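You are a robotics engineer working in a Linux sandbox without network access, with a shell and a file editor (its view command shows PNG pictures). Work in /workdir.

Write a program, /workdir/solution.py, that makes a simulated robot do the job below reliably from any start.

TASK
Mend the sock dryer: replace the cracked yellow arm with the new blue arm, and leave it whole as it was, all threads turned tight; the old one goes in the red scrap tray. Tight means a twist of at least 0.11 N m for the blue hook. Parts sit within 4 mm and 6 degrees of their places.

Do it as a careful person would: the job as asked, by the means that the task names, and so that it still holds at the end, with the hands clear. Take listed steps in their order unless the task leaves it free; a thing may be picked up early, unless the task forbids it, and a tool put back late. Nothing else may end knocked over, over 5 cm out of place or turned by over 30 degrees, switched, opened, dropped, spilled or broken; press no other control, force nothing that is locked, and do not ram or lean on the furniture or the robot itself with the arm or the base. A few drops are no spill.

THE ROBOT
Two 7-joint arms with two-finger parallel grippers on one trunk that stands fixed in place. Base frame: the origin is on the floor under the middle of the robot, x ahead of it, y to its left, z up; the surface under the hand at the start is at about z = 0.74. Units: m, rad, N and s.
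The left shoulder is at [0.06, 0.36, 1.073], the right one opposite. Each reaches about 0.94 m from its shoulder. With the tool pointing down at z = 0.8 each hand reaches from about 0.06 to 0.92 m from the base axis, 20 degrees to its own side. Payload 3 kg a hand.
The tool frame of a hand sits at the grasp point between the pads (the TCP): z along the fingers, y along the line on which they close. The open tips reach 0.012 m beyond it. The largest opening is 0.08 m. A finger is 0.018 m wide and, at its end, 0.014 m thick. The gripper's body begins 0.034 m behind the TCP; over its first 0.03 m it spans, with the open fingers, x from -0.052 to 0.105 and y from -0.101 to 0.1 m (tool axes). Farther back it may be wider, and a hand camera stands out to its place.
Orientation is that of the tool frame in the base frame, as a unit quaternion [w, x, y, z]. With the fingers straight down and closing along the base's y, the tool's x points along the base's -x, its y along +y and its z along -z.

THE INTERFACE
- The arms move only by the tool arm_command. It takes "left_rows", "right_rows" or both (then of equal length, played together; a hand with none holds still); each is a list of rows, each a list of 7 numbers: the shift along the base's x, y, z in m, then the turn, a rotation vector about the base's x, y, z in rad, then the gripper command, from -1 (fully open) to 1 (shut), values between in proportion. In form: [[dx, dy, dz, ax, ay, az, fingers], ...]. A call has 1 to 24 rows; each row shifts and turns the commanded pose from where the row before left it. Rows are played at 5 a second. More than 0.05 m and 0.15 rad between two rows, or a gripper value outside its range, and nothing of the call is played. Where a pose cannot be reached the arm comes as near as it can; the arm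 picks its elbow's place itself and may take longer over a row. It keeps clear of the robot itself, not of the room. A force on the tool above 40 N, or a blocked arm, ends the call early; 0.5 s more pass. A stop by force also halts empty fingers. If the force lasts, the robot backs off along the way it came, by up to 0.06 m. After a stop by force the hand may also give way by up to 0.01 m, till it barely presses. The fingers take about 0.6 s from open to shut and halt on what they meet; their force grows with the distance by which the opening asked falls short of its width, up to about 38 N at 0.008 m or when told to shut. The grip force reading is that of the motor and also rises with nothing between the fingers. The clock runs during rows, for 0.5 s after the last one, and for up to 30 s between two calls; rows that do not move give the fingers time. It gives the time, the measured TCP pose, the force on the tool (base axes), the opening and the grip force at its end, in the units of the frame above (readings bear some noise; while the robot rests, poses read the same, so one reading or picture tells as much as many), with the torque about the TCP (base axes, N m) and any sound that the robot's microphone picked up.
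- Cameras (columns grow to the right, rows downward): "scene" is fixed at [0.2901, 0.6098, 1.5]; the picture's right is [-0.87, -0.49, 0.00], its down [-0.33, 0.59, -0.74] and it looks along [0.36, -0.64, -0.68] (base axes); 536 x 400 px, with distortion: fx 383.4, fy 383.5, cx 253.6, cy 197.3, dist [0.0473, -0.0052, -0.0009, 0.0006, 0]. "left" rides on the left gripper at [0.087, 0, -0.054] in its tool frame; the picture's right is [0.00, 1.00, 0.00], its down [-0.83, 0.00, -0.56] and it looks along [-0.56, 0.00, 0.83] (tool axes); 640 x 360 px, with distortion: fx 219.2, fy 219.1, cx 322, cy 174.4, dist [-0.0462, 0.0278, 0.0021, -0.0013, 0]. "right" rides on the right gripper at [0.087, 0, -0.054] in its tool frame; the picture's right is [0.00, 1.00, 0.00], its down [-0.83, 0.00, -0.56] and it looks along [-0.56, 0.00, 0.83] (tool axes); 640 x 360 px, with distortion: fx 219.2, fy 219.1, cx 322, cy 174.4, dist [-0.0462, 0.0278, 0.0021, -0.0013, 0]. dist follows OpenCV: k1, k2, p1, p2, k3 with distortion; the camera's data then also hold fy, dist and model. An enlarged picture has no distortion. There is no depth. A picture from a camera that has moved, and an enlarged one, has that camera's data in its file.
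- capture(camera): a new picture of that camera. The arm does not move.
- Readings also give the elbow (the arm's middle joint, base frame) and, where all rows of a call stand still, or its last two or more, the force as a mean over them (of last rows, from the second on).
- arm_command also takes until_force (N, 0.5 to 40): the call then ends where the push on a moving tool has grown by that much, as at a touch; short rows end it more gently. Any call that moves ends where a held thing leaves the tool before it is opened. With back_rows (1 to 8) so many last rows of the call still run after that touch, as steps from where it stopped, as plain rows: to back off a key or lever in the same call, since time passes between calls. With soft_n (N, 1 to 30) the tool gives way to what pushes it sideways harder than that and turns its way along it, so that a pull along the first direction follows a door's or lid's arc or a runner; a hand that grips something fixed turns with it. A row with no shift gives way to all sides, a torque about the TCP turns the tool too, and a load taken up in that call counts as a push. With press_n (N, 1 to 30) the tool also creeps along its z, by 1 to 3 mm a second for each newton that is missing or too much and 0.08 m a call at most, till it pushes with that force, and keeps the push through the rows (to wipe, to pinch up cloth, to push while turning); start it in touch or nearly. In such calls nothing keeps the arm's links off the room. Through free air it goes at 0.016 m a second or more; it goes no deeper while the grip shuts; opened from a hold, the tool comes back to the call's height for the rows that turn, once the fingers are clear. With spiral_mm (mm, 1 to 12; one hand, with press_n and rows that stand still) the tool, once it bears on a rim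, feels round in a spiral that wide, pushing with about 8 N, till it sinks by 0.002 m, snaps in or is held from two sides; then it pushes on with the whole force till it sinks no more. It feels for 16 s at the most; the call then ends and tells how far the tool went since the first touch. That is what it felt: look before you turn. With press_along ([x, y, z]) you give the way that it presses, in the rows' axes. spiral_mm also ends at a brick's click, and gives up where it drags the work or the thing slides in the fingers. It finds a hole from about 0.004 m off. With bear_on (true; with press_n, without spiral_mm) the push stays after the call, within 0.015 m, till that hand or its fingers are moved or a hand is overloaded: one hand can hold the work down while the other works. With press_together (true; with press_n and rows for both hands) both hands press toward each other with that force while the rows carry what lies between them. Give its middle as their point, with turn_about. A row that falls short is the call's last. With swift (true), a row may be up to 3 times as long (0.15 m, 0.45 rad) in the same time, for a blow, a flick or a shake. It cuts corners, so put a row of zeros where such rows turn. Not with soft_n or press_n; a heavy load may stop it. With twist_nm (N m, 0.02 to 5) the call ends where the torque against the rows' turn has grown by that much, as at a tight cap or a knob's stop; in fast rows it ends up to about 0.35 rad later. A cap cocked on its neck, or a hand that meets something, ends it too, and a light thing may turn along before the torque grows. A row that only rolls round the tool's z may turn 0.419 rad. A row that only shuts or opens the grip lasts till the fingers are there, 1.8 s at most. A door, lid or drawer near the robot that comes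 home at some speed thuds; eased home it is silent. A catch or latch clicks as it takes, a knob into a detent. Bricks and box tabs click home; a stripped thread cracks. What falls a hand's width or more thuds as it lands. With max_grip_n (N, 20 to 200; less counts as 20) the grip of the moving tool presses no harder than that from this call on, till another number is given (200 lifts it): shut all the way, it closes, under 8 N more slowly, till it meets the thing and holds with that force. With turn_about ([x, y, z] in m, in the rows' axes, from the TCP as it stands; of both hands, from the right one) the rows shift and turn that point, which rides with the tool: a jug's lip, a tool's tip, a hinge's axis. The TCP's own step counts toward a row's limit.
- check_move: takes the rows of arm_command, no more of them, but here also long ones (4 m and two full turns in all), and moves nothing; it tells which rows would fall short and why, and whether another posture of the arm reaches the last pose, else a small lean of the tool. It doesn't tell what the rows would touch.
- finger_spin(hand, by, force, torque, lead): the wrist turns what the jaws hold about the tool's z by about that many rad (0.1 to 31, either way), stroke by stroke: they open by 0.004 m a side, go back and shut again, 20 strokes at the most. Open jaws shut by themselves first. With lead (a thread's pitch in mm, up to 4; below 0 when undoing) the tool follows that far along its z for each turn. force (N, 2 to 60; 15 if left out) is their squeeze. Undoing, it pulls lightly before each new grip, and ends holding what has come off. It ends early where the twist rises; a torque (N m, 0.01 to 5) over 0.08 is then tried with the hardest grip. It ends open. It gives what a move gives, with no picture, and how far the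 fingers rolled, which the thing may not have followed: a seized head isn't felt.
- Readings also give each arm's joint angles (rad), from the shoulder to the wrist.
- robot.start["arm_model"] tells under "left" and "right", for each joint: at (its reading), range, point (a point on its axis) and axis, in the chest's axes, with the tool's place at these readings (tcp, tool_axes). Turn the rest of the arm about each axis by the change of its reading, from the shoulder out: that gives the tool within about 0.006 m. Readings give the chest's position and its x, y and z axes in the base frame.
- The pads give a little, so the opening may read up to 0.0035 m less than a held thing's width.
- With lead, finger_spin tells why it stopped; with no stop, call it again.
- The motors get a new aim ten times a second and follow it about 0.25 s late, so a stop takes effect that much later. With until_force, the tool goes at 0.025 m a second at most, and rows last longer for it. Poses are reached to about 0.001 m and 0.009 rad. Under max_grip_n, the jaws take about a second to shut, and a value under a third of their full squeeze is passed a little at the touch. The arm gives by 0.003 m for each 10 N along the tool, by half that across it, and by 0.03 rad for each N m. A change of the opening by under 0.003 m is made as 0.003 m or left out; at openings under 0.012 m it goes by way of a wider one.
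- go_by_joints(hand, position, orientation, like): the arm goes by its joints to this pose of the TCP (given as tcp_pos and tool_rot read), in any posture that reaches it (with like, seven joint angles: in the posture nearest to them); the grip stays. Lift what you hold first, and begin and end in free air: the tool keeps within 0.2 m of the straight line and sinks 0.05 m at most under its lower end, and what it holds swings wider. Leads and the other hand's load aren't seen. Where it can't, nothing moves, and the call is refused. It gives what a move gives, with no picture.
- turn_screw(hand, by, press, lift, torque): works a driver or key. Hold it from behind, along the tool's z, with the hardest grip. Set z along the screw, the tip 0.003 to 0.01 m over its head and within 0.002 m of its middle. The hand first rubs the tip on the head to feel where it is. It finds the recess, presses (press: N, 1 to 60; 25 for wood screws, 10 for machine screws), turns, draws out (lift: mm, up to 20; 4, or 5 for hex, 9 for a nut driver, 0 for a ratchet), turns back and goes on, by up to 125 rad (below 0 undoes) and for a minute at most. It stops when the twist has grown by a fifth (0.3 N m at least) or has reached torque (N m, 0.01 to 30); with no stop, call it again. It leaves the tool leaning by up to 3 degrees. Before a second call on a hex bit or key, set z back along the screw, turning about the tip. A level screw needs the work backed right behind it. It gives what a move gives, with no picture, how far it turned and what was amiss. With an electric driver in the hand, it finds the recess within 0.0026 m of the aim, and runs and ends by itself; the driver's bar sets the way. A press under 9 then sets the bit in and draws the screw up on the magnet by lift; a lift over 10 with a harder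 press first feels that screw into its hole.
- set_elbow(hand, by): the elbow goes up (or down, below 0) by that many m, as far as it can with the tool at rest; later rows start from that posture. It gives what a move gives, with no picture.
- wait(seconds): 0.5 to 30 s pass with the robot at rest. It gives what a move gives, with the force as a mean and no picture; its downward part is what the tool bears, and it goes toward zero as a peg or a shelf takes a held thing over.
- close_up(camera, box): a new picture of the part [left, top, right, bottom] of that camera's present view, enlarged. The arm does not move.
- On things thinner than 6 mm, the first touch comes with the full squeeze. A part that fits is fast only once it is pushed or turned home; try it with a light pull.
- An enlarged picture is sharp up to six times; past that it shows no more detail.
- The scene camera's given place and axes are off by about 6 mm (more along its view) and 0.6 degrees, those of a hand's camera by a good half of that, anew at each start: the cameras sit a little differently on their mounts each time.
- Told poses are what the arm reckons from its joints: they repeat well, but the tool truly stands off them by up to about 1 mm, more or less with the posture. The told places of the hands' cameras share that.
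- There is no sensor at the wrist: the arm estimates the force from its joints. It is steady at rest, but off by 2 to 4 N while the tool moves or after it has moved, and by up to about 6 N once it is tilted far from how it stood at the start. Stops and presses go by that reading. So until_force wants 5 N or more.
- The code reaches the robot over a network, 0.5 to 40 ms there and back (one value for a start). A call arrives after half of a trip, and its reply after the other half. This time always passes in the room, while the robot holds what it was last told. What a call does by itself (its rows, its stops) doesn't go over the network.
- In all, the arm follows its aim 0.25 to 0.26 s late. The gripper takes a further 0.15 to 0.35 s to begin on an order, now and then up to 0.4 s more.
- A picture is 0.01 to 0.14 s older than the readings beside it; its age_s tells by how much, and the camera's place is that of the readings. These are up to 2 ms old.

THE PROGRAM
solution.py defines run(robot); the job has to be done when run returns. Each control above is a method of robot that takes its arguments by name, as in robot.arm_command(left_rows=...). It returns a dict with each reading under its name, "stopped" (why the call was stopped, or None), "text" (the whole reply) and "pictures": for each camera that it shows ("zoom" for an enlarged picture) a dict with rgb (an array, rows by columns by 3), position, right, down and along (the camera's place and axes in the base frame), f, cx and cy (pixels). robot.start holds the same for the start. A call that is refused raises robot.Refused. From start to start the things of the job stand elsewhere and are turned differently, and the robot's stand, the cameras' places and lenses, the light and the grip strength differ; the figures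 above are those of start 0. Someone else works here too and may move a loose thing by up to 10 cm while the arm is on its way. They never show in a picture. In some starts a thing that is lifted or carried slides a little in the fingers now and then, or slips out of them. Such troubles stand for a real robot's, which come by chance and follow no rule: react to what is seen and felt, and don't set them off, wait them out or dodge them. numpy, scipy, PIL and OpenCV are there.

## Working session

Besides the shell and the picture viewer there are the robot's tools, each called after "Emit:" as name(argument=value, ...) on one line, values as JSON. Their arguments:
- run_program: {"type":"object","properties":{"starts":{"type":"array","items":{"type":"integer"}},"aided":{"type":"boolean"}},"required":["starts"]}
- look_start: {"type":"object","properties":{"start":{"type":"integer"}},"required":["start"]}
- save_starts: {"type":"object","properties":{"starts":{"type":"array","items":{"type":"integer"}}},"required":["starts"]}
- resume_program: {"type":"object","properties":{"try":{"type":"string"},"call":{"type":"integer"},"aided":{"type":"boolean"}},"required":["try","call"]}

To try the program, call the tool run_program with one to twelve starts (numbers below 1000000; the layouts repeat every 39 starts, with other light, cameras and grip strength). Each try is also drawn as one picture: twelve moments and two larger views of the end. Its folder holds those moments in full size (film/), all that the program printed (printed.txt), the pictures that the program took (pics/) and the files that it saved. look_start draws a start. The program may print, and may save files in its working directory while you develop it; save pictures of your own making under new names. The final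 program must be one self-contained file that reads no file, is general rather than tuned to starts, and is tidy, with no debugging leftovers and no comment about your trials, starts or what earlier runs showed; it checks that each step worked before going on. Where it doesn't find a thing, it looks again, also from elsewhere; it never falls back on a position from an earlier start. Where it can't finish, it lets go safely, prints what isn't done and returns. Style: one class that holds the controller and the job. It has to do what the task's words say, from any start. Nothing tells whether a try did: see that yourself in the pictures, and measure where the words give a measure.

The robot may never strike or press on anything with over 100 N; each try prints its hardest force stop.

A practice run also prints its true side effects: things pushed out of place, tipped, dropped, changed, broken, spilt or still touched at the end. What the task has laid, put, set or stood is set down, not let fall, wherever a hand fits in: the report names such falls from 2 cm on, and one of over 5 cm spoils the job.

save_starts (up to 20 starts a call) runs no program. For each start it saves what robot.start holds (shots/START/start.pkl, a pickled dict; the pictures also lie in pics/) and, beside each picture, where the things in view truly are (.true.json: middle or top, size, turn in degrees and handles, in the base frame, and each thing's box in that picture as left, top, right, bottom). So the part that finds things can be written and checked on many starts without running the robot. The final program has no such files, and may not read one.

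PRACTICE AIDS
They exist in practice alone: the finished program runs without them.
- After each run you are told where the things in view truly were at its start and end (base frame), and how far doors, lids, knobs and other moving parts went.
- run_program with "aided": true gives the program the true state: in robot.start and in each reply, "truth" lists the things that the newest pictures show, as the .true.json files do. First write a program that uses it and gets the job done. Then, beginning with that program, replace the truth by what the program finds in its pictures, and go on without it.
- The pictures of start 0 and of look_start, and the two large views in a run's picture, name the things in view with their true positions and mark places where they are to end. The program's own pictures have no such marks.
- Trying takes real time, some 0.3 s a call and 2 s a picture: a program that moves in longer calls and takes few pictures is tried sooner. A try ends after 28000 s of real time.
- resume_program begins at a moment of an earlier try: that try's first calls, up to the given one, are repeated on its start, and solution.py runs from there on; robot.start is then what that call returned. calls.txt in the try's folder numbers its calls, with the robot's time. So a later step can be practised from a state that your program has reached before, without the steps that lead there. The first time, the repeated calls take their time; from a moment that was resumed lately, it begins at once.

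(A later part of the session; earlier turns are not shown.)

```bash
cd /workdir && sed -n 1620,1944p src/main.py
```

```text
        short = self.feel(hand, self.holding(hand, start), 6)
        if short < 0.009:
            self.feel(hand, self.holding(hand, raised(end, short)), 7)
            self.pose[name] = expected
        self.draw_out(hand, 0.09)
        return True

    def rake_out(self, name):
        """Draw a part that no hand can get at from under the dryer, with the hook or the old arm for a rake."""
        self.rakings += 1
        if self.rakings > 5:
            raise LookupError(f"the {name} could not be raked out")
        hub = self.dryer[self.hub_hand()]
        hands = sorted(self.SIDE, key=lambda hand: self.stretch(hand, self.pose[name]))
        for rake in self.RAKES:
            if rake != name and norm((self.pose[rake] - hub)[:2, 3]) > 0.1 and self.choose_grip(rake):
                rakers = [hand for hand in hands if self.plan_stroke(hand, rake, inv(self.top_grips(rake)[0][0]), name)]
                if rakers:
                    break
        else:
            raise LookupError(f"neither hand can get at the {name}")

        def aim(hand, in_hand):
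            return in_hand if hand in rakers and in_hand[2, 2] < -0.9 else None

        raker = rakers[0]
        try:
            self.locate(self.nearest_hand(self.pose[rake]), rake)
            raker = self.fetch(rake, aim, raker)
            for _ in range(6):
                if not self.draw_rake(raker, name):
                    break
                self.locate(raker, name)
                if self.choose_grip(name):
                    break
        except RuntimeError as trouble:
            print(f"Trouble: {trouble}.")
        self.bring(rake, *((self.take_off, self.is_aside) if rake == "hook" else (self.scrap, self.is_scrapped)))
        self.locate(raker, name)

    # ------------------------------------------------------------------ the thread

    def on_stud(self, hand, pose):
        """Whether the lid or the hook, at this pose, is on the hub's stud."""
        place = (inv(self.dryer[hand]) @ pose)[:3, 3]
        return norm(place[:2]) < 0.006 and -0.008 < place[2] < 0.03 and tilt(pose) < 0.3

    def turn_hook(self, hand, angle, rate, **options):
        """Turn the held hook about the stud, rising or sinking with its thread."""
        axis, start = frame(self.dryer[hand][:3, 3]), self.tool(hand)
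        turns = np.linspace(0, angle, int(np.ceil(abs(angle) / rate)) + 1)[1:]
        stopped = self.follow(hand, [axis @ frame((0, 0, self.PITCH * turn / (2 * np.pi)), (0, 0, turn))
                                     @ inv(axis) @ start for turn in turns], **options)
        self.undone += self.roll(hand, self.tool(hand)) - self.roll(hand, start)
        self.check_grip(hand)
        return stopped

    def stroke(self, hand, way):
        """The size of the next stroke in this direction: up to a quarter turn past the wrist's middle."""
        return min(np.pi, np.pi / 2 - way * self.roll(hand, self.tool(hand)))

    def regrip(self, hand, swing):
        """Open wide, swing the hand by this angle and grip the hook on the stud again."""
        self.forget(hand)
        self.set_opening(hand, 0.08)
        lift = self.LID_HEIGHT + self.PITCH * max(self.undone, 0) / (2 * np.pi)
        hook = self.pose["hook"] = frame(apply(self.dryer[hand], (0, 0, lift)), (0, 0, heading(self.pose["hook"])))
        to_axis = np.r_[hook[:2, 3] - self.tool(hand)[:2, 3], 0, 0, 0, 0]
        if self.play(hand, [to_axis, np.zeros(6)] + [np.array([0, 0, 0, 0, 0, swing / 8])] * 8):
            raise RuntimeError("the fingers touched the hook")
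        grip = min(self.top_grips("hook"), key=lambda grip: norm((hook @ grip[0] - self.tool(hand))[:3, :3]))
        self.move(hand, hook @ grip[0])
        if not self.close_on(hand, "hook", hook, grip):
            raise RuntimeError("the fingers missed the hook")

    def is_fast(self, hand):
        """Try the held hook with a light pull."""
        before = self.tool(hand)[2, 3]
        self.play(hand, [np.array([0, 0, 0.0015, 0, 0, 0])] * 2)
        self.check_grip(hand)
        if self.tool(hand)[2, 3] - before > 0.0011:
            return False
        self.play(hand, [np.array([0, 0, -0.0015, 0, 0, 0])] * 2)
        return True

    def unscrew(self, hand):
        """Turn the held hook until it comes off."""
        self.tight = False
        for _ in range(30):
            if self.stroke(hand, 1) > 0.2 and self.turn_hook(hand, self.stroke(hand, 1), 0.14):
                self.let_go(hand)
                raise RuntimeError("the hook could not be turned")
            if not self.is_fast(hand):
                self.draw_out(hand, 0.02)
                self.thread = max(self.thread, self.undone)
                return
            self.regrip(hand, -np.pi)
        raise LookupError("the hook does not come off")

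    def start_thread(self, hand):
        """Press the hook lightly on the stud and turn it until the thread holds it."""
        self.undone = self.thread - np.pi / 2
        if self.stroke(hand, -1) < 1.2:
            self.regrip(hand, np.pi)
        self.play(hand, [np.zeros(6)] * 5, press_n=4)
        self.turn_hook(hand, -self.stroke(hand, -1), 0.14, press_n=4)
        if not self.is_fast(hand):
            self.draw_out(hand, 0.02)
            raise RuntimeError("the hook's thread did not take")

    def twist(self, hand, readings):
        """The torque about the vertical that the resting hand bears, as a mean of so many readings."""
        total = 0.0
        for _ in range(readings):
            self.play(hand, [np.zeros(6)])
            total += self.now[hand + "_moment"][2]
        return total / readings

    def is_pried(self, hand, by=0.0015):
        """Whether the hook levers the jaws apart, which takes about twice the twist that is asked for."""
        return self.opening(hand) > self.width[hand] + by

    def skew(self, hand):
        """How far the hook would still have to be turned down to face as it did at first."""
        return heading(inv(self.dryer[hand] @ self.hook_seat) @ self.everything()["hook"])

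    def tighten(self, hand):
        """Creep on until the hook is tight and, if that takes little more, faces as it did; False if it is loose."""
        twists = []
        for step in range(20):
            twists.append(self.twist(hand, 1))
            twist, pried = np.mean(twists[-3:]), self.is_pried(hand)
            lag = (self.opening(hand) - self.width[hand]) / 0.011    # of the hook behind the jaws that it pries
            enough = 0.3 if -0.3 < self.skew(hand) + lag < -0.06 else 0.5
            if pried or twist > 0.8 or (step > 1 and twist > enough and not 0.0 < self.skew(hand) < 0.5):
                twist = self.twist(hand, 4)
                self.forget(hand)
                self.set_opening(hand, 0.03)
                twist -= self.twist(hand, 4)
                self.tight = twist > (0.11 if pried else 0.25)
                print(f"The hook bore a twist of {twist:.2f} N m.")
                self.move(hand, withdrawn(self.tool(hand), 0.05), 0.02)
                return True
            if step >= 7 and np.mean(twists[-5:]) < 0.2 and not self.is_pried(hand, 0.0003):
                break
            self.turn_hook(hand, -0.035, 0.02)
        return False

    def screw_on(self, hand):
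        """Turn the held hook down its thread until it is tight, and let it go."""
        for _ in range(40):
            if self.stroke(hand, -1) < 0.2:
                self.regrip(hand, np.pi)
            swift = min(self.undone - 1.2 * np.pi, self.stroke(hand, -1))
            if swift > 0.1:
                stopped = self.turn_hook(hand, -swift, 0.14, twist_nm=0.5)
            else:
                stopped = self.turn_hook(hand, -self.stroke(hand, -1), 0.07, twist_nm=0.3)
            if (stopped or self.is_pried(hand) or self.now[hand + "_moment"][2] > 0.45) and self.tighten(hand):
                return
            if self.undone < -4 * np.pi:
                break
        self.let_go(hand)
        raise RuntimeError("the hook does not come tight")

    # ------------------------------------------------------------------ the job

    def hub_hand(self):
        return self.nearest_hand(self.dryer["left"])

    def is_aside(self, hand, name):
        """Whether a part is down on the table."""
        return apply(self.pose[name], np.vstack(self.pieces(name)))[:, 2].min() < self.table + 0.02

    def is_scrapped(self, hand, name):
        """Whether the old arm lies within the tray's rim."""
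        self.locate(hand, "tray")
        corners = apply(inv(self.pose["tray"]) @ self.pose[name], np.vstack(self.pieces(name)))
        return (np.abs(corners) < (0.111, 0.073, 0.03)).all()

    def seat(self, name):
        """Where a part belongs, in the dryer's frame."""
        return {"new arm": self.slot(0, self.ARM_SAG), "lid": np.eye(4), "hook": self.hook_seat}[name]

    def is_fitted(self, hand, name):
        """Whether a close look shows a part in its seat, and the hook has been turned tight."""
        seat = self.dryer[hand] @ self.seat(name)
        if name != "new arm":
            seat = frame(seat[:3, 3], (0, 0, heading(self.pose[name])))
        corners = np.vstack(self.THINGS[name][1])
        if norm(apply(seat, corners) - apply(self.pose[name], corners), axis=1).max() > 0.012:
            return False
        pose, share = self.examine(hand, name, seat, (0.002, 0.002, 0.002, 0.01, 0.01, 0.03 if name != "lid" else 1e-4))
        if not self.is_match(name, share) or norm(apply(seat, corners) - apply(pose, corners), axis=1).mean() > 0.0035:
            return False
        self.pose[name] = frame(seat[:3, 3], (0, 0, heading(pose))) if name == "hook" else seat
        return name != "hook" or self.tight

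    def take_off(self, name):
        """Take the hook or the lid off the dryer and stand it on the table."""
        def aim(hand, in_hand):
            pose = self.everything()[name]
            return pose if hand == self.hub_hand() or not self.on_stud(hand, pose) else None

        hand = self.fetch(name, aim, self.hub_hand())
        pose = self.everything()[name]
        if name == "hook" and self.on_stud(hand, pose):
            if self.hook_seat is None:
                self.hook_seat = frame((0, 0, self.LID_HEIGHT), (0, 0, heading(inv(self.dryer[hand]) @ pose)))
            self.unscrew(hand)
        self.put_aside(hand, self.hub_hand())

    def scrap(self, name):
        """Lay the old arm in the tray, after a last look at where that stands."""
        hand = self.fetch(name, self.tray_place, self.nearest_hand(self.pose["tray"]))
        for _ in range(3):
            place = self.tray_place(hand, self.held[hand][1])
            if place is None:
                break
            self.hover(hand, place)
            before = self.pose["tray"]
            seen, share = self.glance(hand, "tray", before)
            if not self.is_match("tray", share):
                self.locate(hand, "tray")
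                continue
            self.pose["tray"] = self.grounded(hand, "tray", seen)
            if norm(seen[:2, 3] - before[:2, 3]) < 0.008:
                return self.put_down(hand, place)
        raise RuntimeError("the hand did not get over the tray")

    def fit_arm(self, name):
        """Let the new arm into its slot."""
        hand = self.fetch_for(name, self.slot())
        self.find_socket(hand)
        self.work_in(hand)
        self.let_go(hand)

    def fit_lid(self, name):
        """Let the lid down over the stud."""
        hand = self.fetch_for(name, self.seat(name))
        self.line_up(hand, self.seat(name), 0.043)
        self.let_down(hand, self.seat(name))
        self.let_go(hand)

    def fit_hook(self, name):
        """Screw the hook on, starting it so that it will face as it did when it is tight."""
        seat = self.seat(name) @ frame((0, 0, 0.005), (0, 0, 0.35))
        hand = self.hub_hand()
        if name in self.pose and self.on_stud(hand, self.pose[name]):
            hand = self.fetch(name, lambda taker, _: seat if taker == hand else None, hand)
            if self.is_fast(hand):
                return self.screw_on(hand)
            self.draw_out(hand, 0.02)
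        hand = self.fetch_for(name, seat)
        self.line_up(hand, seat, 0.02)
        self.let_down(hand, seat)
        self.start_thread(hand)
        self.screw_on(hand)

    def start_afresh(self, name):
        """Drop what was believed about a part: put it down if it is held, else have it searched for anew."""
        if self.holder(name):
            self.put_aside(self.holder(name), self.hub_hand())
        else:
            self.lost.add(name)

    def bring(self, name, action, is_done):
        """Repeat an action on a part until a fresh look shows that it has worked."""
        troubles = 0
        for turn in range(8):
            try:
                if troubles == 2:
                    troubles = 0
                    self.start_afresh(name)
                if not self.holder(name):
                    hand = self.hub_hand() if name in ("hook", "lid") else self.nearest_hand(self.pose[name])
                    self.locate(hand, name)
                    if is_done(hand, name):
                        return
                if turn < 7:
                    action(name)
            except (RuntimeError, self.robot.Refused) as trouble:
                print(f"Trouble: {trouble}.")
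                troubles += 1
        raise LookupError(f"too much went wrong with the {name}")

    def withdraw(self):
        """Put down whatever is held, if need be right where it is, and take both hands clear."""
        def set_down(hand):
            if self.feel(hand, raised(self.tool(hand), self.table - self.tool(hand)[2, 3]), 6) > 0.003:
                self.let_go(hand)

        for hand in sorted(self.SIDE, key=lambda hand: hand in self.held):
            for action in (lambda hand: self.put_aside(hand, hand), set_down, self.park):
                try:
                    if hand in self.held or action == self.park:
                        action(hand)
                except (RuntimeError, self.robot.Refused) as trouble:
                    print(f"Trouble in taking the {hand} hand clear: {trouble}.")

    def run(self):
        steps = [("take off the hook", "hook", self.take_off, self.is_aside),
                 ("take off the lid", "lid", self.take_off, self.is_aside),
                 ("scrap the old arm", "old arm", self.scrap, self.is_scrapped),
                 ("fit the new arm", "new arm", self.fit_arm, self.is_fitted),
                 ("put the lid back", "lid", self.fit_lid, self.is_fitted),
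                 ("screw the hook tight", "hook", self.fit_hook, self.is_fitted)]
        try:
            self.survey()
            for hand in sorted(self.SIDE, key=lambda hand: hand == self.hub_hand()):
                self.calibrate(hand)
            self.survey()    # again, now that the cameras' true places are known
            while steps:
                self.bring(*steps[0][1:])
                steps.pop(0)
            skew = abs(np.degrees(self.skew(self.hub_hand())))
            print(f"The arm is replaced and the old one is in the tray. The hook is tight, {skew:.1f} degrees askew.")
            print("The dryer is mended." if skew <= 6 else "Not done: have the hook face as it did.")
        except (RuntimeError, LookupError, self.robot.Refused) as trouble:
            print(f"Giving up: {trouble}. Not done: {', '.join(step[0] for step in steps)}.")
        self.withdraw()


def run(robot):
    DryerRepair(robot).run()
```

```bash
cd /workdir && cat dev.sh; cat drop.py; ls runs/086_start161 | head -40; cat runs/086_start161/printed.txt; tail -60 runs/086_start161/log.txt | cut -c1-200
```

```text
#!/bin/bash
# usage: dev.sh [DRAW] [extra.py]
{ cat src/main.py; echo; echo "DRAW=${1:-0}"; cat dev.py; [ -n "$2" ] && cat $2; } > solution.py
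python3 -c "import ast;ast.parse(open('solution.py').read())"

# ---- induced drops: DROPS = {step number: probability}
import os
_rng = [None]; _step = [-1]; _armed = [False]
_bring = DryerRepair.bring
def _bring2(self, *a):
    if _rng[0] is None: _rng[0] = np.random.default_rng(int(abs(self.robot.start['left_tcp_pos'][0] * 1e4)) + SEED)
    step = {'take_off': 0 if a[0] == 'hook' else 1, 'scrap': 2, 'fit_arm': 3, 'fit_lid': 4, 'fit_hook': 5}[a[1].__name__]
    if step > _step[0]:
        _step[0] = step
        _armed[0] = a[0] if _rng[0].random() < DROPS.get(step, 0) else False
    return _bring(self, *a)
DryerRepair.bring = _bring2
_carry = DryerRepair.carry
def _carry2(self, hand, goal):
    if _armed[0] != self.held[hand][0] or norm(goal[:2, 3] - self.tool(hand)[:2, 3]) < 0.08: return _carry(self, hand, goal)
    _armed[0] = False
    def play(hand, steps, **o):
        del self.play
        k = int(_rng[0].integers(0, len(steps) - 1))
        if SEED >= 100:
            r = norm(self.tool(hand)[:2, 3] + np.cumsum(steps, 0)[:, :2] - self.dryer[hand][:2, 3], axis=1)
            ks = np.nonzero((r > 0.03) & (r < 0.16))[0]
            if len(ks): k = int(_rng[0].choice(ks))
        op = float(1 - (self.width[hand] + 0.014) / 0.04)
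        rows = [[*map(float, s), 1.0 if i < k else op] for i, s in enumerate((list(steps) + [np.zeros(6)] * 3)[:k + 3])] + [[0.] * 6 + [op]] + [[0.] * 6 + [1.0]] * 3
        for i in range(0, len(rows), 24): self.now = self.robot.arm_command(**{hand + '_rows': rows[i:i + 24]})
        name, ih = self.held[hand]
        L('DROP', name, f'row {k}/{len(steps)} at', P(inv(frame(self.dryer[hand][:3, 3] - (0, 0, .081))) @ self.tool(hand) @ ih), 'hub', self.dryer[hand][:2, 3].round(3))
        return None
    self.play = play
    return _carry(self, hand, goal)
DryerRepair.carry = _carry2
calls.txt
film
film.png
log.txt
pics
printed.txt
solution.py
state_113.pkl
state_124.pkl
state_137.pkl
state_26.pkl
Trouble: the hook slipped out of the right hand.
Trouble: the lid slipped out of the right hand.
Giving up: the lid was not found. Not done: take off the lid, scrap the old arm, fit the new arm, put the lid back, screw the hook tight.
 179.1 #109      < turn_hook(right, 3.1416, 0.1400) = None tcp [741.6 -3.6 919.6 | 163.1 -0.3 -0.4] F[-2.0, -0.5, 1.7] M[0.26, -0.02, 0.16] op 0.0074
 180.0 #110      < is_fast(right) = False tcp [741.4 -3.7 921.5 | 162.8 -0.3 -0.4] F[-1.0, 0.5, -1.6] M[0.16, -0.03, 0.19] op 0.0074
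 182.1 #111      < feel(right, [741.4 -3.7 941.5 | -17.2 0.3 -179.6], 15) = 0.0006 tcp [741.7 -3.9 942.0 | 162.8 -0.3 -0.4] F[0.9, -0.1, -0.4] M[0.2, 0.09, 0.01] op 0.0074
 182.1 #111    > put_aside(right, right)
 182.1 #111      < free_place() = [563.2 -208.4 740.3 | 60.0 0.0 0.0] 
 190.0 #113      DROP hook row 21/23 at [-167.3 -207.8 60.4 | 60.3 0.1 -0.1] hub [ 0.73 -0.  ]
 190.0 #113    ! put_aside RuntimeError('the hook slipped out of the right hand')
 190.0 #113  ! take_off RuntimeError('the hook slipped out of the right hand')
 190.0 #113  > locate(right, hook)
 190.0 #113    > hunt(right, hook, [ 0.5627 -0.2078  0.8427])
 196.7 #117         TRUTH blue arm [0.73, -0.094, 0.784] -90.0 1
 196.7 #117         TRUTH blue arm [0.812, -0.047, 0.784] -30.0 1
 196.7 #117         TRUTH blue arm [0.812, 0.047, 0.784] 30.0 1
 196.7 #117         TRUTH blue arm [0.73, 0.094, 0.784] 90.0 1
 196.7 #117         TRUTH blue arm [0.648, -0.047, 0.784] -150.0 1
 196.7 #117         TRUTH blue hook [0.567, -0.203, 0.783] -117.0 0
 196.7 #117         TRUTH cracked yellow arm [0.648, 0.047, 0.784] 150.0 1
 201.5 #121      < recognise() = ([567.9 -202.4 739.2 | 63.2 -0.3 -0.1], 0.8181) 
 201.5 #121    < hunt = ([567.9 -202.4 739.2 | 63.2 -0.3 -0.1], 0.8181) 
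 212.6 #123    < examine() = ([567.9 -202.3 740.0 | 63.2 -0.0 -0.0], 0.9009) 
 212.6 #124    < examine() = ([568.4 -202.5 739.3 | -116.5 0.0 -0.1], 0.7210) 
 212.6 #124  > locate(right, lid)
 215.1 #126    < glance() = ([730.1 -0.5 821.4 | 150.1 -0.0 0.0], 0.9412) 
 215.1 #126  > take_off(lid)
 215.1 #126    > fetch(lid, f, right)
 215.1 #126      < choose_grip() = (right, ([0.0 0.0 19.5 | 112.5 0.0 180.0], 0.0320)) 
 215.1 #126      > pick_up(right, lid, ([0.0 0.0 19.5 | 112.5 0.0 180.0], 0.0320))
 222.2 #132        < settle(right, [730.1 -0.1 870.8 | -97.4 -0.0 180.0]) = None tcp [730.1 0.1 870.6 | 82.5 -0.2 0.3] F[-0.2, 0.0, 1.2] M[0.18, 0.02, 0.12] op 0.054
 224.8 #133        < feel(right, [730.1 -0.1 840.8 | -97.4 -0.0 180.0]) = 0.0004 tcp [729.9 0.0 840.4 | 82.7 0.1 0.1] F[-1.0, 0.8, -0.5] M[-0.05, -0.07, 0.12] op 0.054
 227.4 #135        closed 0.0307
 230.7 #136      < feel(right, [729.9 0.0 885.4 | -97.3 -0.1 179.9], 15) = 0.0011 tcp [729.7 0.2 886.5 | 82.7 0.1 0.1] F[-1.6, 1.2, -1.0] M[0.23, -0.12, -0.08] op 0.0307
 230.7 #136    < fetch = right 
 230.7 #136    > put_aside(right, right)
 230.7 #136      < free_place() = [543.2 151.6 740.3 | 150.0 0.0 0.0] 
 234.2 #137      DROP lid row 1/20 at [-17.0 13.1 138.7 | 150.2 0.0 0.1] hub [ 0.73 -0.  ]
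 234.2 #137    ! put_aside RuntimeError('the lid slipped out of the right hand')
 234.2 #137  ! take_off RuntimeError('the lid slipped out of the right hand')
 234.2 #137  > locate(right, lid)
 234.2 #137    > hunt(right, lid, [0.7131 0.013  0.888 ])
 240.9 #141         TRUTH hub lid [0.731, 0.001, 0.83] -90.0 0
 245.5 #145      < recognise() = ([947.5 -269.1 756.4 | -0.1 0.0 180.0], 0.2170) 
 245.5 #145    < hunt = ([947.5 -269.1 756.4 | -0.1 0.0 180.0], 0.2170) 
 245.5 #145    > hunt(left, lid, [ 6.301e-01 -1.000e-04  8.213e-01])
 262.3 #153      < recognise() = ([936.2 -261.2 760.5 | -0.1 0.2 -180.0], 0.2833) 
 262.3 #153    < hunt = ([936.2 -261.2 760.5 | -0.1 0.2 -180.0], 0.2833) 
 262.3 #153    > hunt(right, lid, [ 0.6301 -0.3001  0.8213])
 277.1 #161      < recognise() = ([581.4 -225.2 738.4 | -0.4 -0.0 -0.1], 0.0836) 
 277.1 #161    < hunt = ([581.4 -225.2 738.4 | -0.4 -0.0 -0.1], 0.0836) 
 277.1 #161    > hunt(left, lid, [0.6301 0.2999 0.8213])
 292.0 #169      < recognise() = ([440.1 406.6 738.9 | -1.9 -0.0 -0.0], 0.1020) 
 292.0 #169    < hunt = ([440.1 406.6 738.9 | -1.9 -0.0 -0.0], 0.1020) 
 292.0 #169    > hunt(right, lid, [ 0.8301 -0.1501  0.8213])
 306.9 #177      < recognise() = ([957.0 -270.7 741.5 | 0.6 0.0 0.0], 0.1750) 
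 306.9 #177    < hunt = ([957.0 -270.7 741.5 | 0.6 0.0 0.0], 0.1750) 
 306.9 #177    > hunt(left, lid, [0.8301 0.1499 0.8213])
 323.5 #185      < recognise() = ([724.3 133.5 815.6 | 89.3 85.9 90.5], 0.3902) 
 323.5 #185    < hunt = ([724.3 133.5 815.6 | 89.3 85.9 90.5], 0.3902) 
 323.5 #185  ! locate LookupError('the lid was not found')
 323.5 #185  > withdraw()
 331.3 #186  cpu 37.914380627
```

```bash
cd /workdir && cat runs/086_start163/printed.txt; ls runs/086_start163; grep -n "locate(.*old arm" runs/086_start163/log.txt | head -2; awk '/locate\(.*old arm/{f=1} f' runs/086_start163/log.txt | cut -c1-210 | head -120
```

```text
Trouble: the hand did not get over the tray.
Trouble: the old arm slipped out of the left hand.
Trouble: the old arm is not where it was.
Trouble: the old arm is not where it was.
Trouble: the old arm is not where it was.
Trouble: the old arm is not where it was.
Trouble: the fingers missed the old arm.
Giving up: too much went wrong with the old arm. Not done: scrap the old arm, fit the new arm, put the lid back, screw the hook tight.
calls.txt
film
film.png
log.txt
pics
printed.txt
solution.py
state_127.pkl
state_155.pkl
state_190.pkl
state_256.pkl
state_26.pkl
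state_283.pkl
115: 248.4 #155  > locate(left, old arm)
159: 284.9 #190  > locate(left, old arm)
 248.4 #155  > locate(left, old arm)
 250.2 #157    < glance() = ([661.7 60.7 819.8 | 150.3 1.4 -0.4], 0.8929) 
 250.2 #157  > locate(left, tray)
 252.4 #159    < glance() = ([674.7 390.3 741.0 | 180.0 0.1 -0.2], 0.7876) 
 252.4 #159  < is_scrapped() = False 
 252.4 #159  > scrap(old arm)
 252.4 #159    > fetch(old arm, f, left)
 252.4 #159      < choose_grip() = (left, ([114.0 0.0 -7.0 | -0.0 0.0 180.0], 0.0100)) 
 252.4 #159      > pick_up(left, old arm, ([114.0 0.0 -7.0 | -0.0 0.0 180.0], 0.0100))
 259.6 #163        < examine() = ([664.5 59.1 819.9 | 149.9 1.3 -0.2], 0.9318) 
 264.2 #169        < settle(left, [565.4 116.4 840.3 | 149.9 1.3 179.8]) = None tcp [565.7 116.2 840.7 | -29.8 -1.3 -0.1] F[0.0, 0.7, 0.3] M[-0.02, -0.01, -0.06] op 0.0323
 266.8 #170        < feel(left, [566.0 116.1 810.3 | 149.9 1.3 179.8]) = 0.0011 tcp [565.3 116.4 809.6 | -30.3 -1.3 -0.1] F[0.5, -0.2, 0.8] M[0.07, 0.07, -0.14] op 0.0323
 269.6 #172        closed 0.0099
 273.0 #173      < feel(left, [565.2 116.6 854.6 | 149.9 1.4 179.9], 15) = 0.0005 tcp [564.7 116.7 854.7 | -30.3 -1.4 0.2] F[-0.2, 1.9, -1.7] M[-0.27, 0.08, -0.06] op 0.0099
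 273.0 #173    < fetch = left 
 279.9 #175    DROP old arm row 20/24 at [72.9 285.8 97.6 | 179.0 -22.8 0.1] hub [0.68 0.05]
 280.6 #177       TRUTH cracked yellow arm [0.689, 0.33, 0.795] 166.0 43
 280.6 #177       TRUTH red scrap tray [0.68, 0.397, 0.755] -88.0 0
 280.6 #177    < examine() = ([755.9 344.6 834.6 | -179.9 -23.7 -0.1], 0.0968) 
 280.6 #178       TRUTH cracked yellow arm [0.689, 0.331, 0.795] 166.0 43
 280.6 #179       TRUTH cracked yellow arm [0.69, 0.331, 0.795] 166.0 43
 280.6 #179    < examine() = ([763.9 350.4 879.5 | -176.7 1.9 -1.8], 0.4587) 
 280.6 #180       TRUTH red scrap tray [0.68, 0.398, 0.755] -88.0 0
 280.6 #180    < examine() = ([763.6 350.7 880.4 | -176.7 2.0 -1.8], 0.4404) 
 280.6 #181       TRUTH cracked yellow arm [0.69, 0.332, 0.795] 166.0 43
 280.6 #182    < examine() = ([716.9 346.2 950.1 | -178.5 48.5 -2.7], 0.5288) 
 280.6 #183    < examine() = ([716.1 346.2 949.5 | -178.5 49.0 -2.7], 0.5192) 
 280.6 #185    < examine() = ([714.3 346.2 950.5 | -178.4 49.9 -2.8], 0.5243) 
 280.6 #185    grip change(tool frame) [-6.1 0.2 14.3 | -3.5 -72.5 -0.4] now [716.1 346.2 949.5 | -178.5 49.0 -2.7]
 280.6 #186    < glance() = ([675.8 399.0 740.5 | -177.7 -0.2 -0.6], 0.8583) 
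 280.6 #186  ! scrap RuntimeError('the hand did not get over the tray')
 280.6 #186  > scrap(old arm)
 280.6 #186    > fetch(old arm, f, left)
 280.6 #186      > hand_over(left, f)
 280.6 #187        < examine() = ([715.5 346.2 949.3 | -178.4 49.3 -2.7], 0.5385) 
 280.6 #189        < examine() = ([713.9 346.1 950.7 | -178.5 50.4 -2.8], 0.5566) 
 280.6 #189        grip change(tool frame) [-0.1 0.0 0.6 | -0.0 -0.3 -0.0] now [715.5 346.2 949.3 | -178.4 49.3 -2.7]
 280.6 #189      < hand_over = False 
 280.6 #189      > put_aside(left, left)
 280.6 #189        < free_place() = [585.2 607.2 738.5 | -90.0 0.0 0.0] 
 280.6 #190        STOP stopped in row 9 (left hand): the held thing left the tool; the commanded pose is now the 
 284.9 #190      ! put_aside RuntimeError('the old arm slipped out of the left hand')
 284.9 #190    ! fetch RuntimeError('the old arm slipped out of the left hand')
 284.9 #190  ! scrap RuntimeError('the old arm slipped out of the left hand')
 284.9 #190  > locate(left, old arm)
 284.9 #190    > hunt(left, old arm, [0.6795 0.4236 0.8578])
 291.5 #194         TRUTH cracked yellow arm [0.712, 0.394, 0.767] 105.0 88
 291.5 #194         TRUTH red scrap tray [0.672, 0.431, 0.755] -80.0 0
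 296.3 #198      < recognise() = ([777.8 334.7 749.3 | 110.6 0.1 90.0], 0.4407) 
 296.3 #198    < hunt = ([777.8 334.7 749.3 | 110.6 0.1 90.0], 0.4407) 
 296.3 #198    > hunt(left, old arm, [0.5798 0.0501 0.8195])
 310.6 #205      < recognise() = ([837.9 317.6 743.3 | 125.3 -0.2 89.9], 0.1077) 
 310.6 #205    < hunt = ([837.9 317.6 743.3 | 125.3 -0.2 89.9], 0.1077) 
 310.6 #205    > hunt(right, old arm, [ 0.5798 -0.2499  0.8195])
 324.3 #213      < recognise() = (None, 0.0000) 
 324.3 #213    < hunt = (None, 0.0000) 
 324.3 #213    > hunt(left, old arm, [0.5798 0.3501 0.8195])
 336.8 #221      < recognise() = ([789.8 343.6 746.4 | 115.2 0.1 90.0], 0.4362) 
 336.8 #221    < hunt = ([789.8 343.6 746.4 | 115.2 0.1 90.0], 0.4362) 
 336.8 #221    > hunt(right, old arm, [ 0.7798 -0.0999  0.8195])
 352.5 #229      < recognise() = (None, 0.0000) 
 352.5 #229    < hunt = (None, 0.0000) 
 352.5 #229    > hunt(left, old arm, [0.7798 0.2001 0.8195])
 366.7 #237      < recognise() = ([770.0 344.0 752.3 | 108.9 -0.0 90.3], 0.4543) 
 366.7 #237    < hunt = ([770.0 344.0 752.3 | 108.9 -0.0 90.3], 0.4543) 
 366.7 #237  > locate(left, tray)
 372.3 #239    < glance() = ([667.1 429.3 738.3 | -169.7 0.2 0.0], 0.5487) 
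 374.7 #241    < glance() = ([665.6 431.3 738.2 | -169.9 0.1 0.3], 0.6598) 
 374.7 #241  < is_scrapped() = False 
 374.7 #241  > scrap(old arm)
 374.7 #241    > fetch(old arm, f, left)
 374.7 #241      < choose_grip() = (left, ([144.0 4.0 -55.0 | -90.0 90.0 0.0], 0.0120)) 
 374.7 #241      > pick_up(left, old arm, ([144.0 4.0 -55.0 | -90.0 90.0 0.0], 0.0120))
 380.5 #245        < examine() = ([781.2 349.9 752.4 | 114.2 -0.0 90.3], 0.0623) 
 380.5 #245      ! pick_up RuntimeError('the old arm is not where it was')
 380.5 #245    ! fetch RuntimeError('the old arm is not where it was')
 380.5 #245  ! scrap RuntimeError('the old arm is not where it was')
 380.5 #245  > locate(left, old arm)
 383.8 #248    < glance() = ([779.5 339.3 752.6 | 112.4 0.2 90.3], 0.5584) 
 383.8 #248  > locate(left, tray)
 385.0 #250    < glance() = ([665.5 431.9 738.8 | -169.7 0.1 -0.0], 0.5273) 
 387.4 #252    < glance() = ([666.1 430.8 738.5 | -169.9 0.0 -0.0], 0.7159) 
 387.4 #252  < is_scrapped() = False 
 387.4 #252  > scrap(old arm)
 387.4 #252    > fetch(old arm, f, left)
 387.4 #252      < choose_grip() = (left, ([144.0 4.0 -55.0 | -90.0 90.0 0.0], 0.0120)) 
 387.4 #252      > pick_up(left, old arm, ([144.0 4.0 -55.0 | -90.0 90.0 0.0], 0.0120))
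 392.4 #256        < examine() = ([782.8 336.3 753.1 | 112.3 0.1 90.3], 0.1053) 
 392.4 #256      ! pick_up RuntimeError('the old arm is not where it was')
 392.4 #256    ! fetch RuntimeError('the old arm is not where it was')
 392.4 #256  ! scrap RuntimeError('the old arm is not where it was')
 392.4 #256  > locate(left, old arm)
 392.4 #256    > hunt(left, old arm, [0.7177 0.3987 0.7526])
 404.0 #264      < recognise() = ([774.7 332.0 749.3 | 109.1 0.3 89.9], 0.4797) 
 404.0 #264    < hunt = ([774.7 332.0 749.3 | 109.1 0.3 89.9], 0.4797) 
 404.0 #264  > locate(left, tray)
 412.2 #266    < glance() = ([665.9 431.6 738.6 | -169.7 0.1 -0.0], 0.5000) 
 414.7 #268    < glance() = ([665.5 431.3 738.5 | -169.6 0.1 -0.0], 0.7191) 
 414.7 #268  < is_scrapped() = False 
 414.7 #268  > scrap(old arm)
 414.7 #268    > fetch(old arm, f, left)
 414.7 #268      < choose_grip() = (left, ([144.0 7.0 -55.0 | -90.0 90.0 0.0], 0.0120)) 
 414.7 #268      > pick_up(left, old arm, ([144.0 7.0 -55.0 | -90.0 90.0 0.0], 0.0120))
 420.4 #272        < examine() = ([773.9 329.0 748.2 | 106.4 0.3 90.0], 0.1283) 
 420.4 #272      ! pick_up RuntimeError('the old arm is not where it was')
 420.4 #272    ! fetch RuntimeError('the old arm is not where it was')
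 420.4 #272  ! scrap RuntimeError('the old arm is not where it was')
 420.4 #272  > locate(left, old arm)
 423.8 #275    < glance() = ([780.2 338.4 748.6 | 112.0 0.5 89.9], 0.5132) 
 423.8 #275  > locate(left, tray)
 424.9 #277    < glance() = ([665.4 431.5 738.8 | -169.8 0.0 0.0], 0.5455) 
 427.3 #279    < glance() = ([666.0 431.0 738.3 | -169.9 0.1 0.1], 0.7045) 
 427.3 #279  < is_scrapped() = False 
 427.3 #279  > scrap(old arm)
 427.3 #279    > fetch(old arm, f, left)
 427.3 #279      < choose_grip() = (left, ([144.0 7.0 -55.0 | -90.0 90.0 0.0], 0.0120)) 
 427.3 #279      > pick_up(left, old arm, ([144.0 7.0 -55.0 | -90.0 90.0 0.0], 0.0120))
 432.3 #283        < examine() = ([786.0 337.3 749.1 | 110.9 0.5 89.9], 0.0846) 
 432.3 #283      ! pick_up RuntimeError('the old arm is not where it was')
 432.3 #283    ! fetch RuntimeError('the old arm is not where it was')
```

View /workdir/runs/086_start163/film.png

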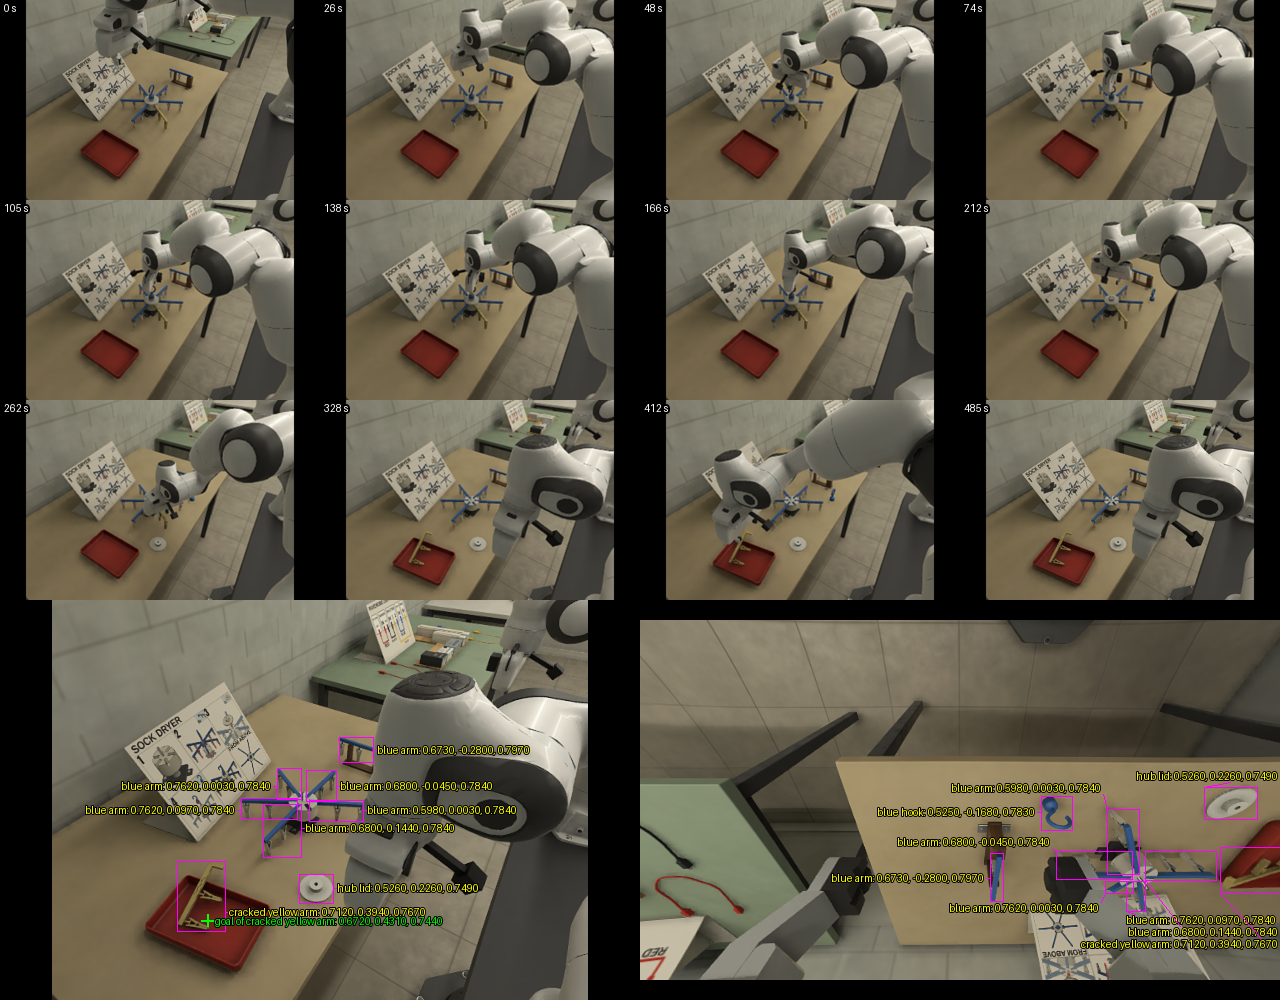

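```bash
cd /workdir && cat /tmp/o177.py /tmp/s.py off.py; ls runs/086_start163/pics | sed -n 60,130p | tr '\n' ' '
```

```text
from off import *
j=job(177); D='runs/081_start177/pics/'
for h in ('right','left'): j.note(j.view(h,j.robot.start['pictures'][h]))
fs=sorted(glob.glob(D+'*.png'))[3:15]; fs=[f[:-4] for f in fs]
for h,part in (('left',fs[:6]),('right',fs[6:])):
    ops=(0.08,0.055,0.035)
    wide=[dict(j.view(h,pic(n)),opening=o) for n,o in zip(part[0::2],ops)]
    close=[dict(j.view(h,pic(n)),opening=o) for n,o in zip(part[1::2],ops)]
    print(j.solve_mount(h,wide,close),P(j.dryer[h])); j.note_parts(j.dryer[h])
    for v in wide+[j.view(h,j.robot.start['pictures'][h])]: j.note_table(v)
j.survey()
j.pose['new arm']=j.pose['old arm']; j.pose['old arm']=U(750,256,749,177,0,90)
if __name__=='__main__':
  print(np.array(j.robot.start['arm_model']['left']['range']).T)
  T=frame([0.5364, -0.2574, 0.7885],Rotation.from_quat([0.914, 0.395, 0.055,-0.072]).as_matrix())
  print(P(T),j.posture('left',T),j.posture('left',raised(T,-.04)),j.stretch('left',T))
  for ns in ((333,335,337),(360,362,364),(384,386,388)):
    views=[dict(j.view('right',pic(D+f'{n}_right')),opening=.08) for n in ns]
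    p,s=j.recognise(views,'hook',np.array([.52,-.27,.76])); j.pose['hook']=j.grounded('right','hook',p)
    seat=frame((0,0,.023),(0,0,np.radians(-60)+.35))
    def aim(hand, in_hand):
        tool = j.dryer[hand] @ seat @ inv(in_hand)
        return tool if tilt(tool @ j.DOWN) < 0.35 and j.can_reach(hand, tool, raised(tool, 0.06)) else None
    h,g=j.choose_grip('hook',aim); t=j.pose['hook']@g[0]
    print(P(p),round(s,2),h,g[1],P(t),j.posture(h,t),j.stretch(h,t))
from off import *
import time
def load(run,n):
    st=pickle.load(open(f'runs/{run}/state_{n}.pkl','rb'))
    r=R(); r.start=st.pop('_start'); j=DryerRepair(r); st.pop('_step'); j.__dict__.update(st); return j
def show(j,name,hand,extra=None):
    rel=j.relief(hand); im=np.zeros(rel.shape+(3,),np.uint8)
    im[j.bare>0]=(90,120,140); im[rel>j.table+.002]=(255,120,0)
    for n,p in j.pose.items():
        c=j.cells(apply(p,filling(j.pieces(n)))).round().astype(int); im[c[:,1],c[:,0]]=(0,0,255) if n==name else (0,255,0)
    if extra is not None: im[extra&(im.sum(2)!=255)]=(im[extra&(im.sum(2)!=255)]*.5+(0,120,0)).astype(np.uint8)
    im=im[60:260,90:230].transpose(1,0,2)[::-1,::-1]
    return cv2.resize(im,None,fx=3,fy=3,interpolation=cv2.INTER_NEAREST)
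if __name__=='__main__':
    ims=[]
    j=load('047_start20',238); j.pose['lid']=U(741.8,-146.7,756.9,-.6,.2,179.7); ims.append(show(j,'lid','right'))
    print({k:P(v) for k,v in j.pose.items()},j.table)
    j=load('047_start32',330); j.pose['hook']=U(657.6,-147.5,756.7,-9.7,.1,99.6); ims.append(show(j,'hook','right'))
    print({k:P(v) for k,v in j.pose.items()},j.table)
    rel=j.relief('left',['old arm'])
    for off,w in j.other_grips('old arm')[:60]:
        t=j.pose['old arm']@off
        if tilt(t@j.DOWN)<.9:
            pts=apply(t,j.gripper(w+j.PLAY)); d=pts[:,2]-j.sample(rel,j.cells(pts)); print(P(t@j.DOWN),round(d.min()*1e3,1),j.can_reach('left',t))
    j=load('047_start35',230); j.pose['lid']=U(686,-157.3,757.4,-47.8,1,180); ims.append(show(j,'lid','right'))
    print({k:P(v) for k,v in j.pose.items()},j.table)
    cv2.imwrite('m.png',np.vstack([np.hstack(ims[:2]),np.hstack([ims[2],ims[2]*0])]))
"""offline helpers: a job object from a saved start, views from saved pictures"""
import pickle,sys,json,numpy as np,cv2,importlib
sys.path.insert(0,'src')
from main import *
np.set_printoptions(precision=4,suppress=True,linewidth=200)
class R: pass
def P(T):
    return 'None' if T is None else f"[{T[0,3]*1e3:.1f} {T[1,3]*1e3:.1f} {T[2,3]*1e3:.1f} | {' '.join('%.1f'%v for v in Rotation.from_matrix(T[:3,:3]).as_euler('ZYX',degrees=True))}]"
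def U(x,y,z,a,b,c): return frame(np.array([x,y,z])/1e3,Rotation.from_euler('ZYX',[a,b,c],degrees=True).as_matrix())
def job(s):
    r=R(); r.start=pickle.load(open(f'shots/{s}/start.pkl','rb')); return DryerRepair(r)
def pic(path):
    p=json.load(open(path+'.json')); p['rgb']=cv2.imread(path+'.png')[...,::-1].copy(); return p
def draw(j,view,pose,pieces,hiders=(),k=1):
    im=np.clip(view['rgb'],0,255).astype(np.uint8).copy()
    im=cv2.resize(im,None,fx=k,fy=k,interpolation=cv2.INTER_CUBIC)
    T=inv(j.camera(view))@pose
    pts,_=j.outline(view,T,pieces,j.in_the_way(view,hiders))
    for u in j.pixels(view,apply(T,pts)): cv2.circle(im,tuple(int(v) for v in ((u+.5)*k-.5)*8),8,(0,255,0),-1,cv2.LINE_AA,3)
    return im[...,::-1]
import re,glob
def from_run(run):
    s=int(run.split('start')[1]); j=job(s)
    for h in ('right','left'): j.note(j.view(h,j.robot.start['pictures'][h]))
    for l in open(f'runs/{run}/log.txt'):
        m=re.search(r'mount (\w+) \[(.*?)\] dryer \[(.*?)\]',l)
        if m:
            f=lambda t:U(*[float(v) for v in t.replace('|',' ').split()])
            h=m[1]; j.mount[h]=j.told_mount[h]@f(m[2]); j.dryer[h]=f(m[3]); j.table=j.dryer[h][2,3]-j.HUB_HEIGHT; j.note_parts(j.dryer[h])
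    return j
def wides(run):
    return [p[:-4] for p in sorted(glob.glob(f'runs/{run}/pics/*.png')) if ('left' in p or 'right' in p) and '000_' not in p]
155_left.png 173_zoom.json 173_zoom.png 174_left.json 174_left.png 185_left.json 185_left.png 187_left.json 187_left.png 189_left.json 189_left.png 193_zoom.json 193_zoom.png 209_zoom.json 209_zoom.png 210_left.json 210_left.png 211_zoom.json 211_zoom.png 212_zoom.json 212_zoom.png 213_left.json 213_left.png 214_zoom.json 214_zoom.png 215_zoom.json 215_zoom.png 216_left.json 216_left.png 217_zoom.json 217_zoom.png 218_left.json 218_left.png 219_zoom.json 219_zoom.png 220_left.json 220_left.png 221_zoom.json 221_zoom.png 226_left.json 226_left.png 229_left.json 229_left.png 231_left.json 231_left.png 234_left.json 234_left.png 236_left.json 236_left.png 239_left.json 239_left.png 243_right.json 243_right.png 245_right.json 245_right.png 247_right.json 247_right.png 252_left.json 252_left.png 254_left.json 254_left.png 256_left.json 256_left.png 261_right.json 261_right.png 263_right.json 263_right.png 265_right.json 265_right.png 269_left.json 269_left.png 
```

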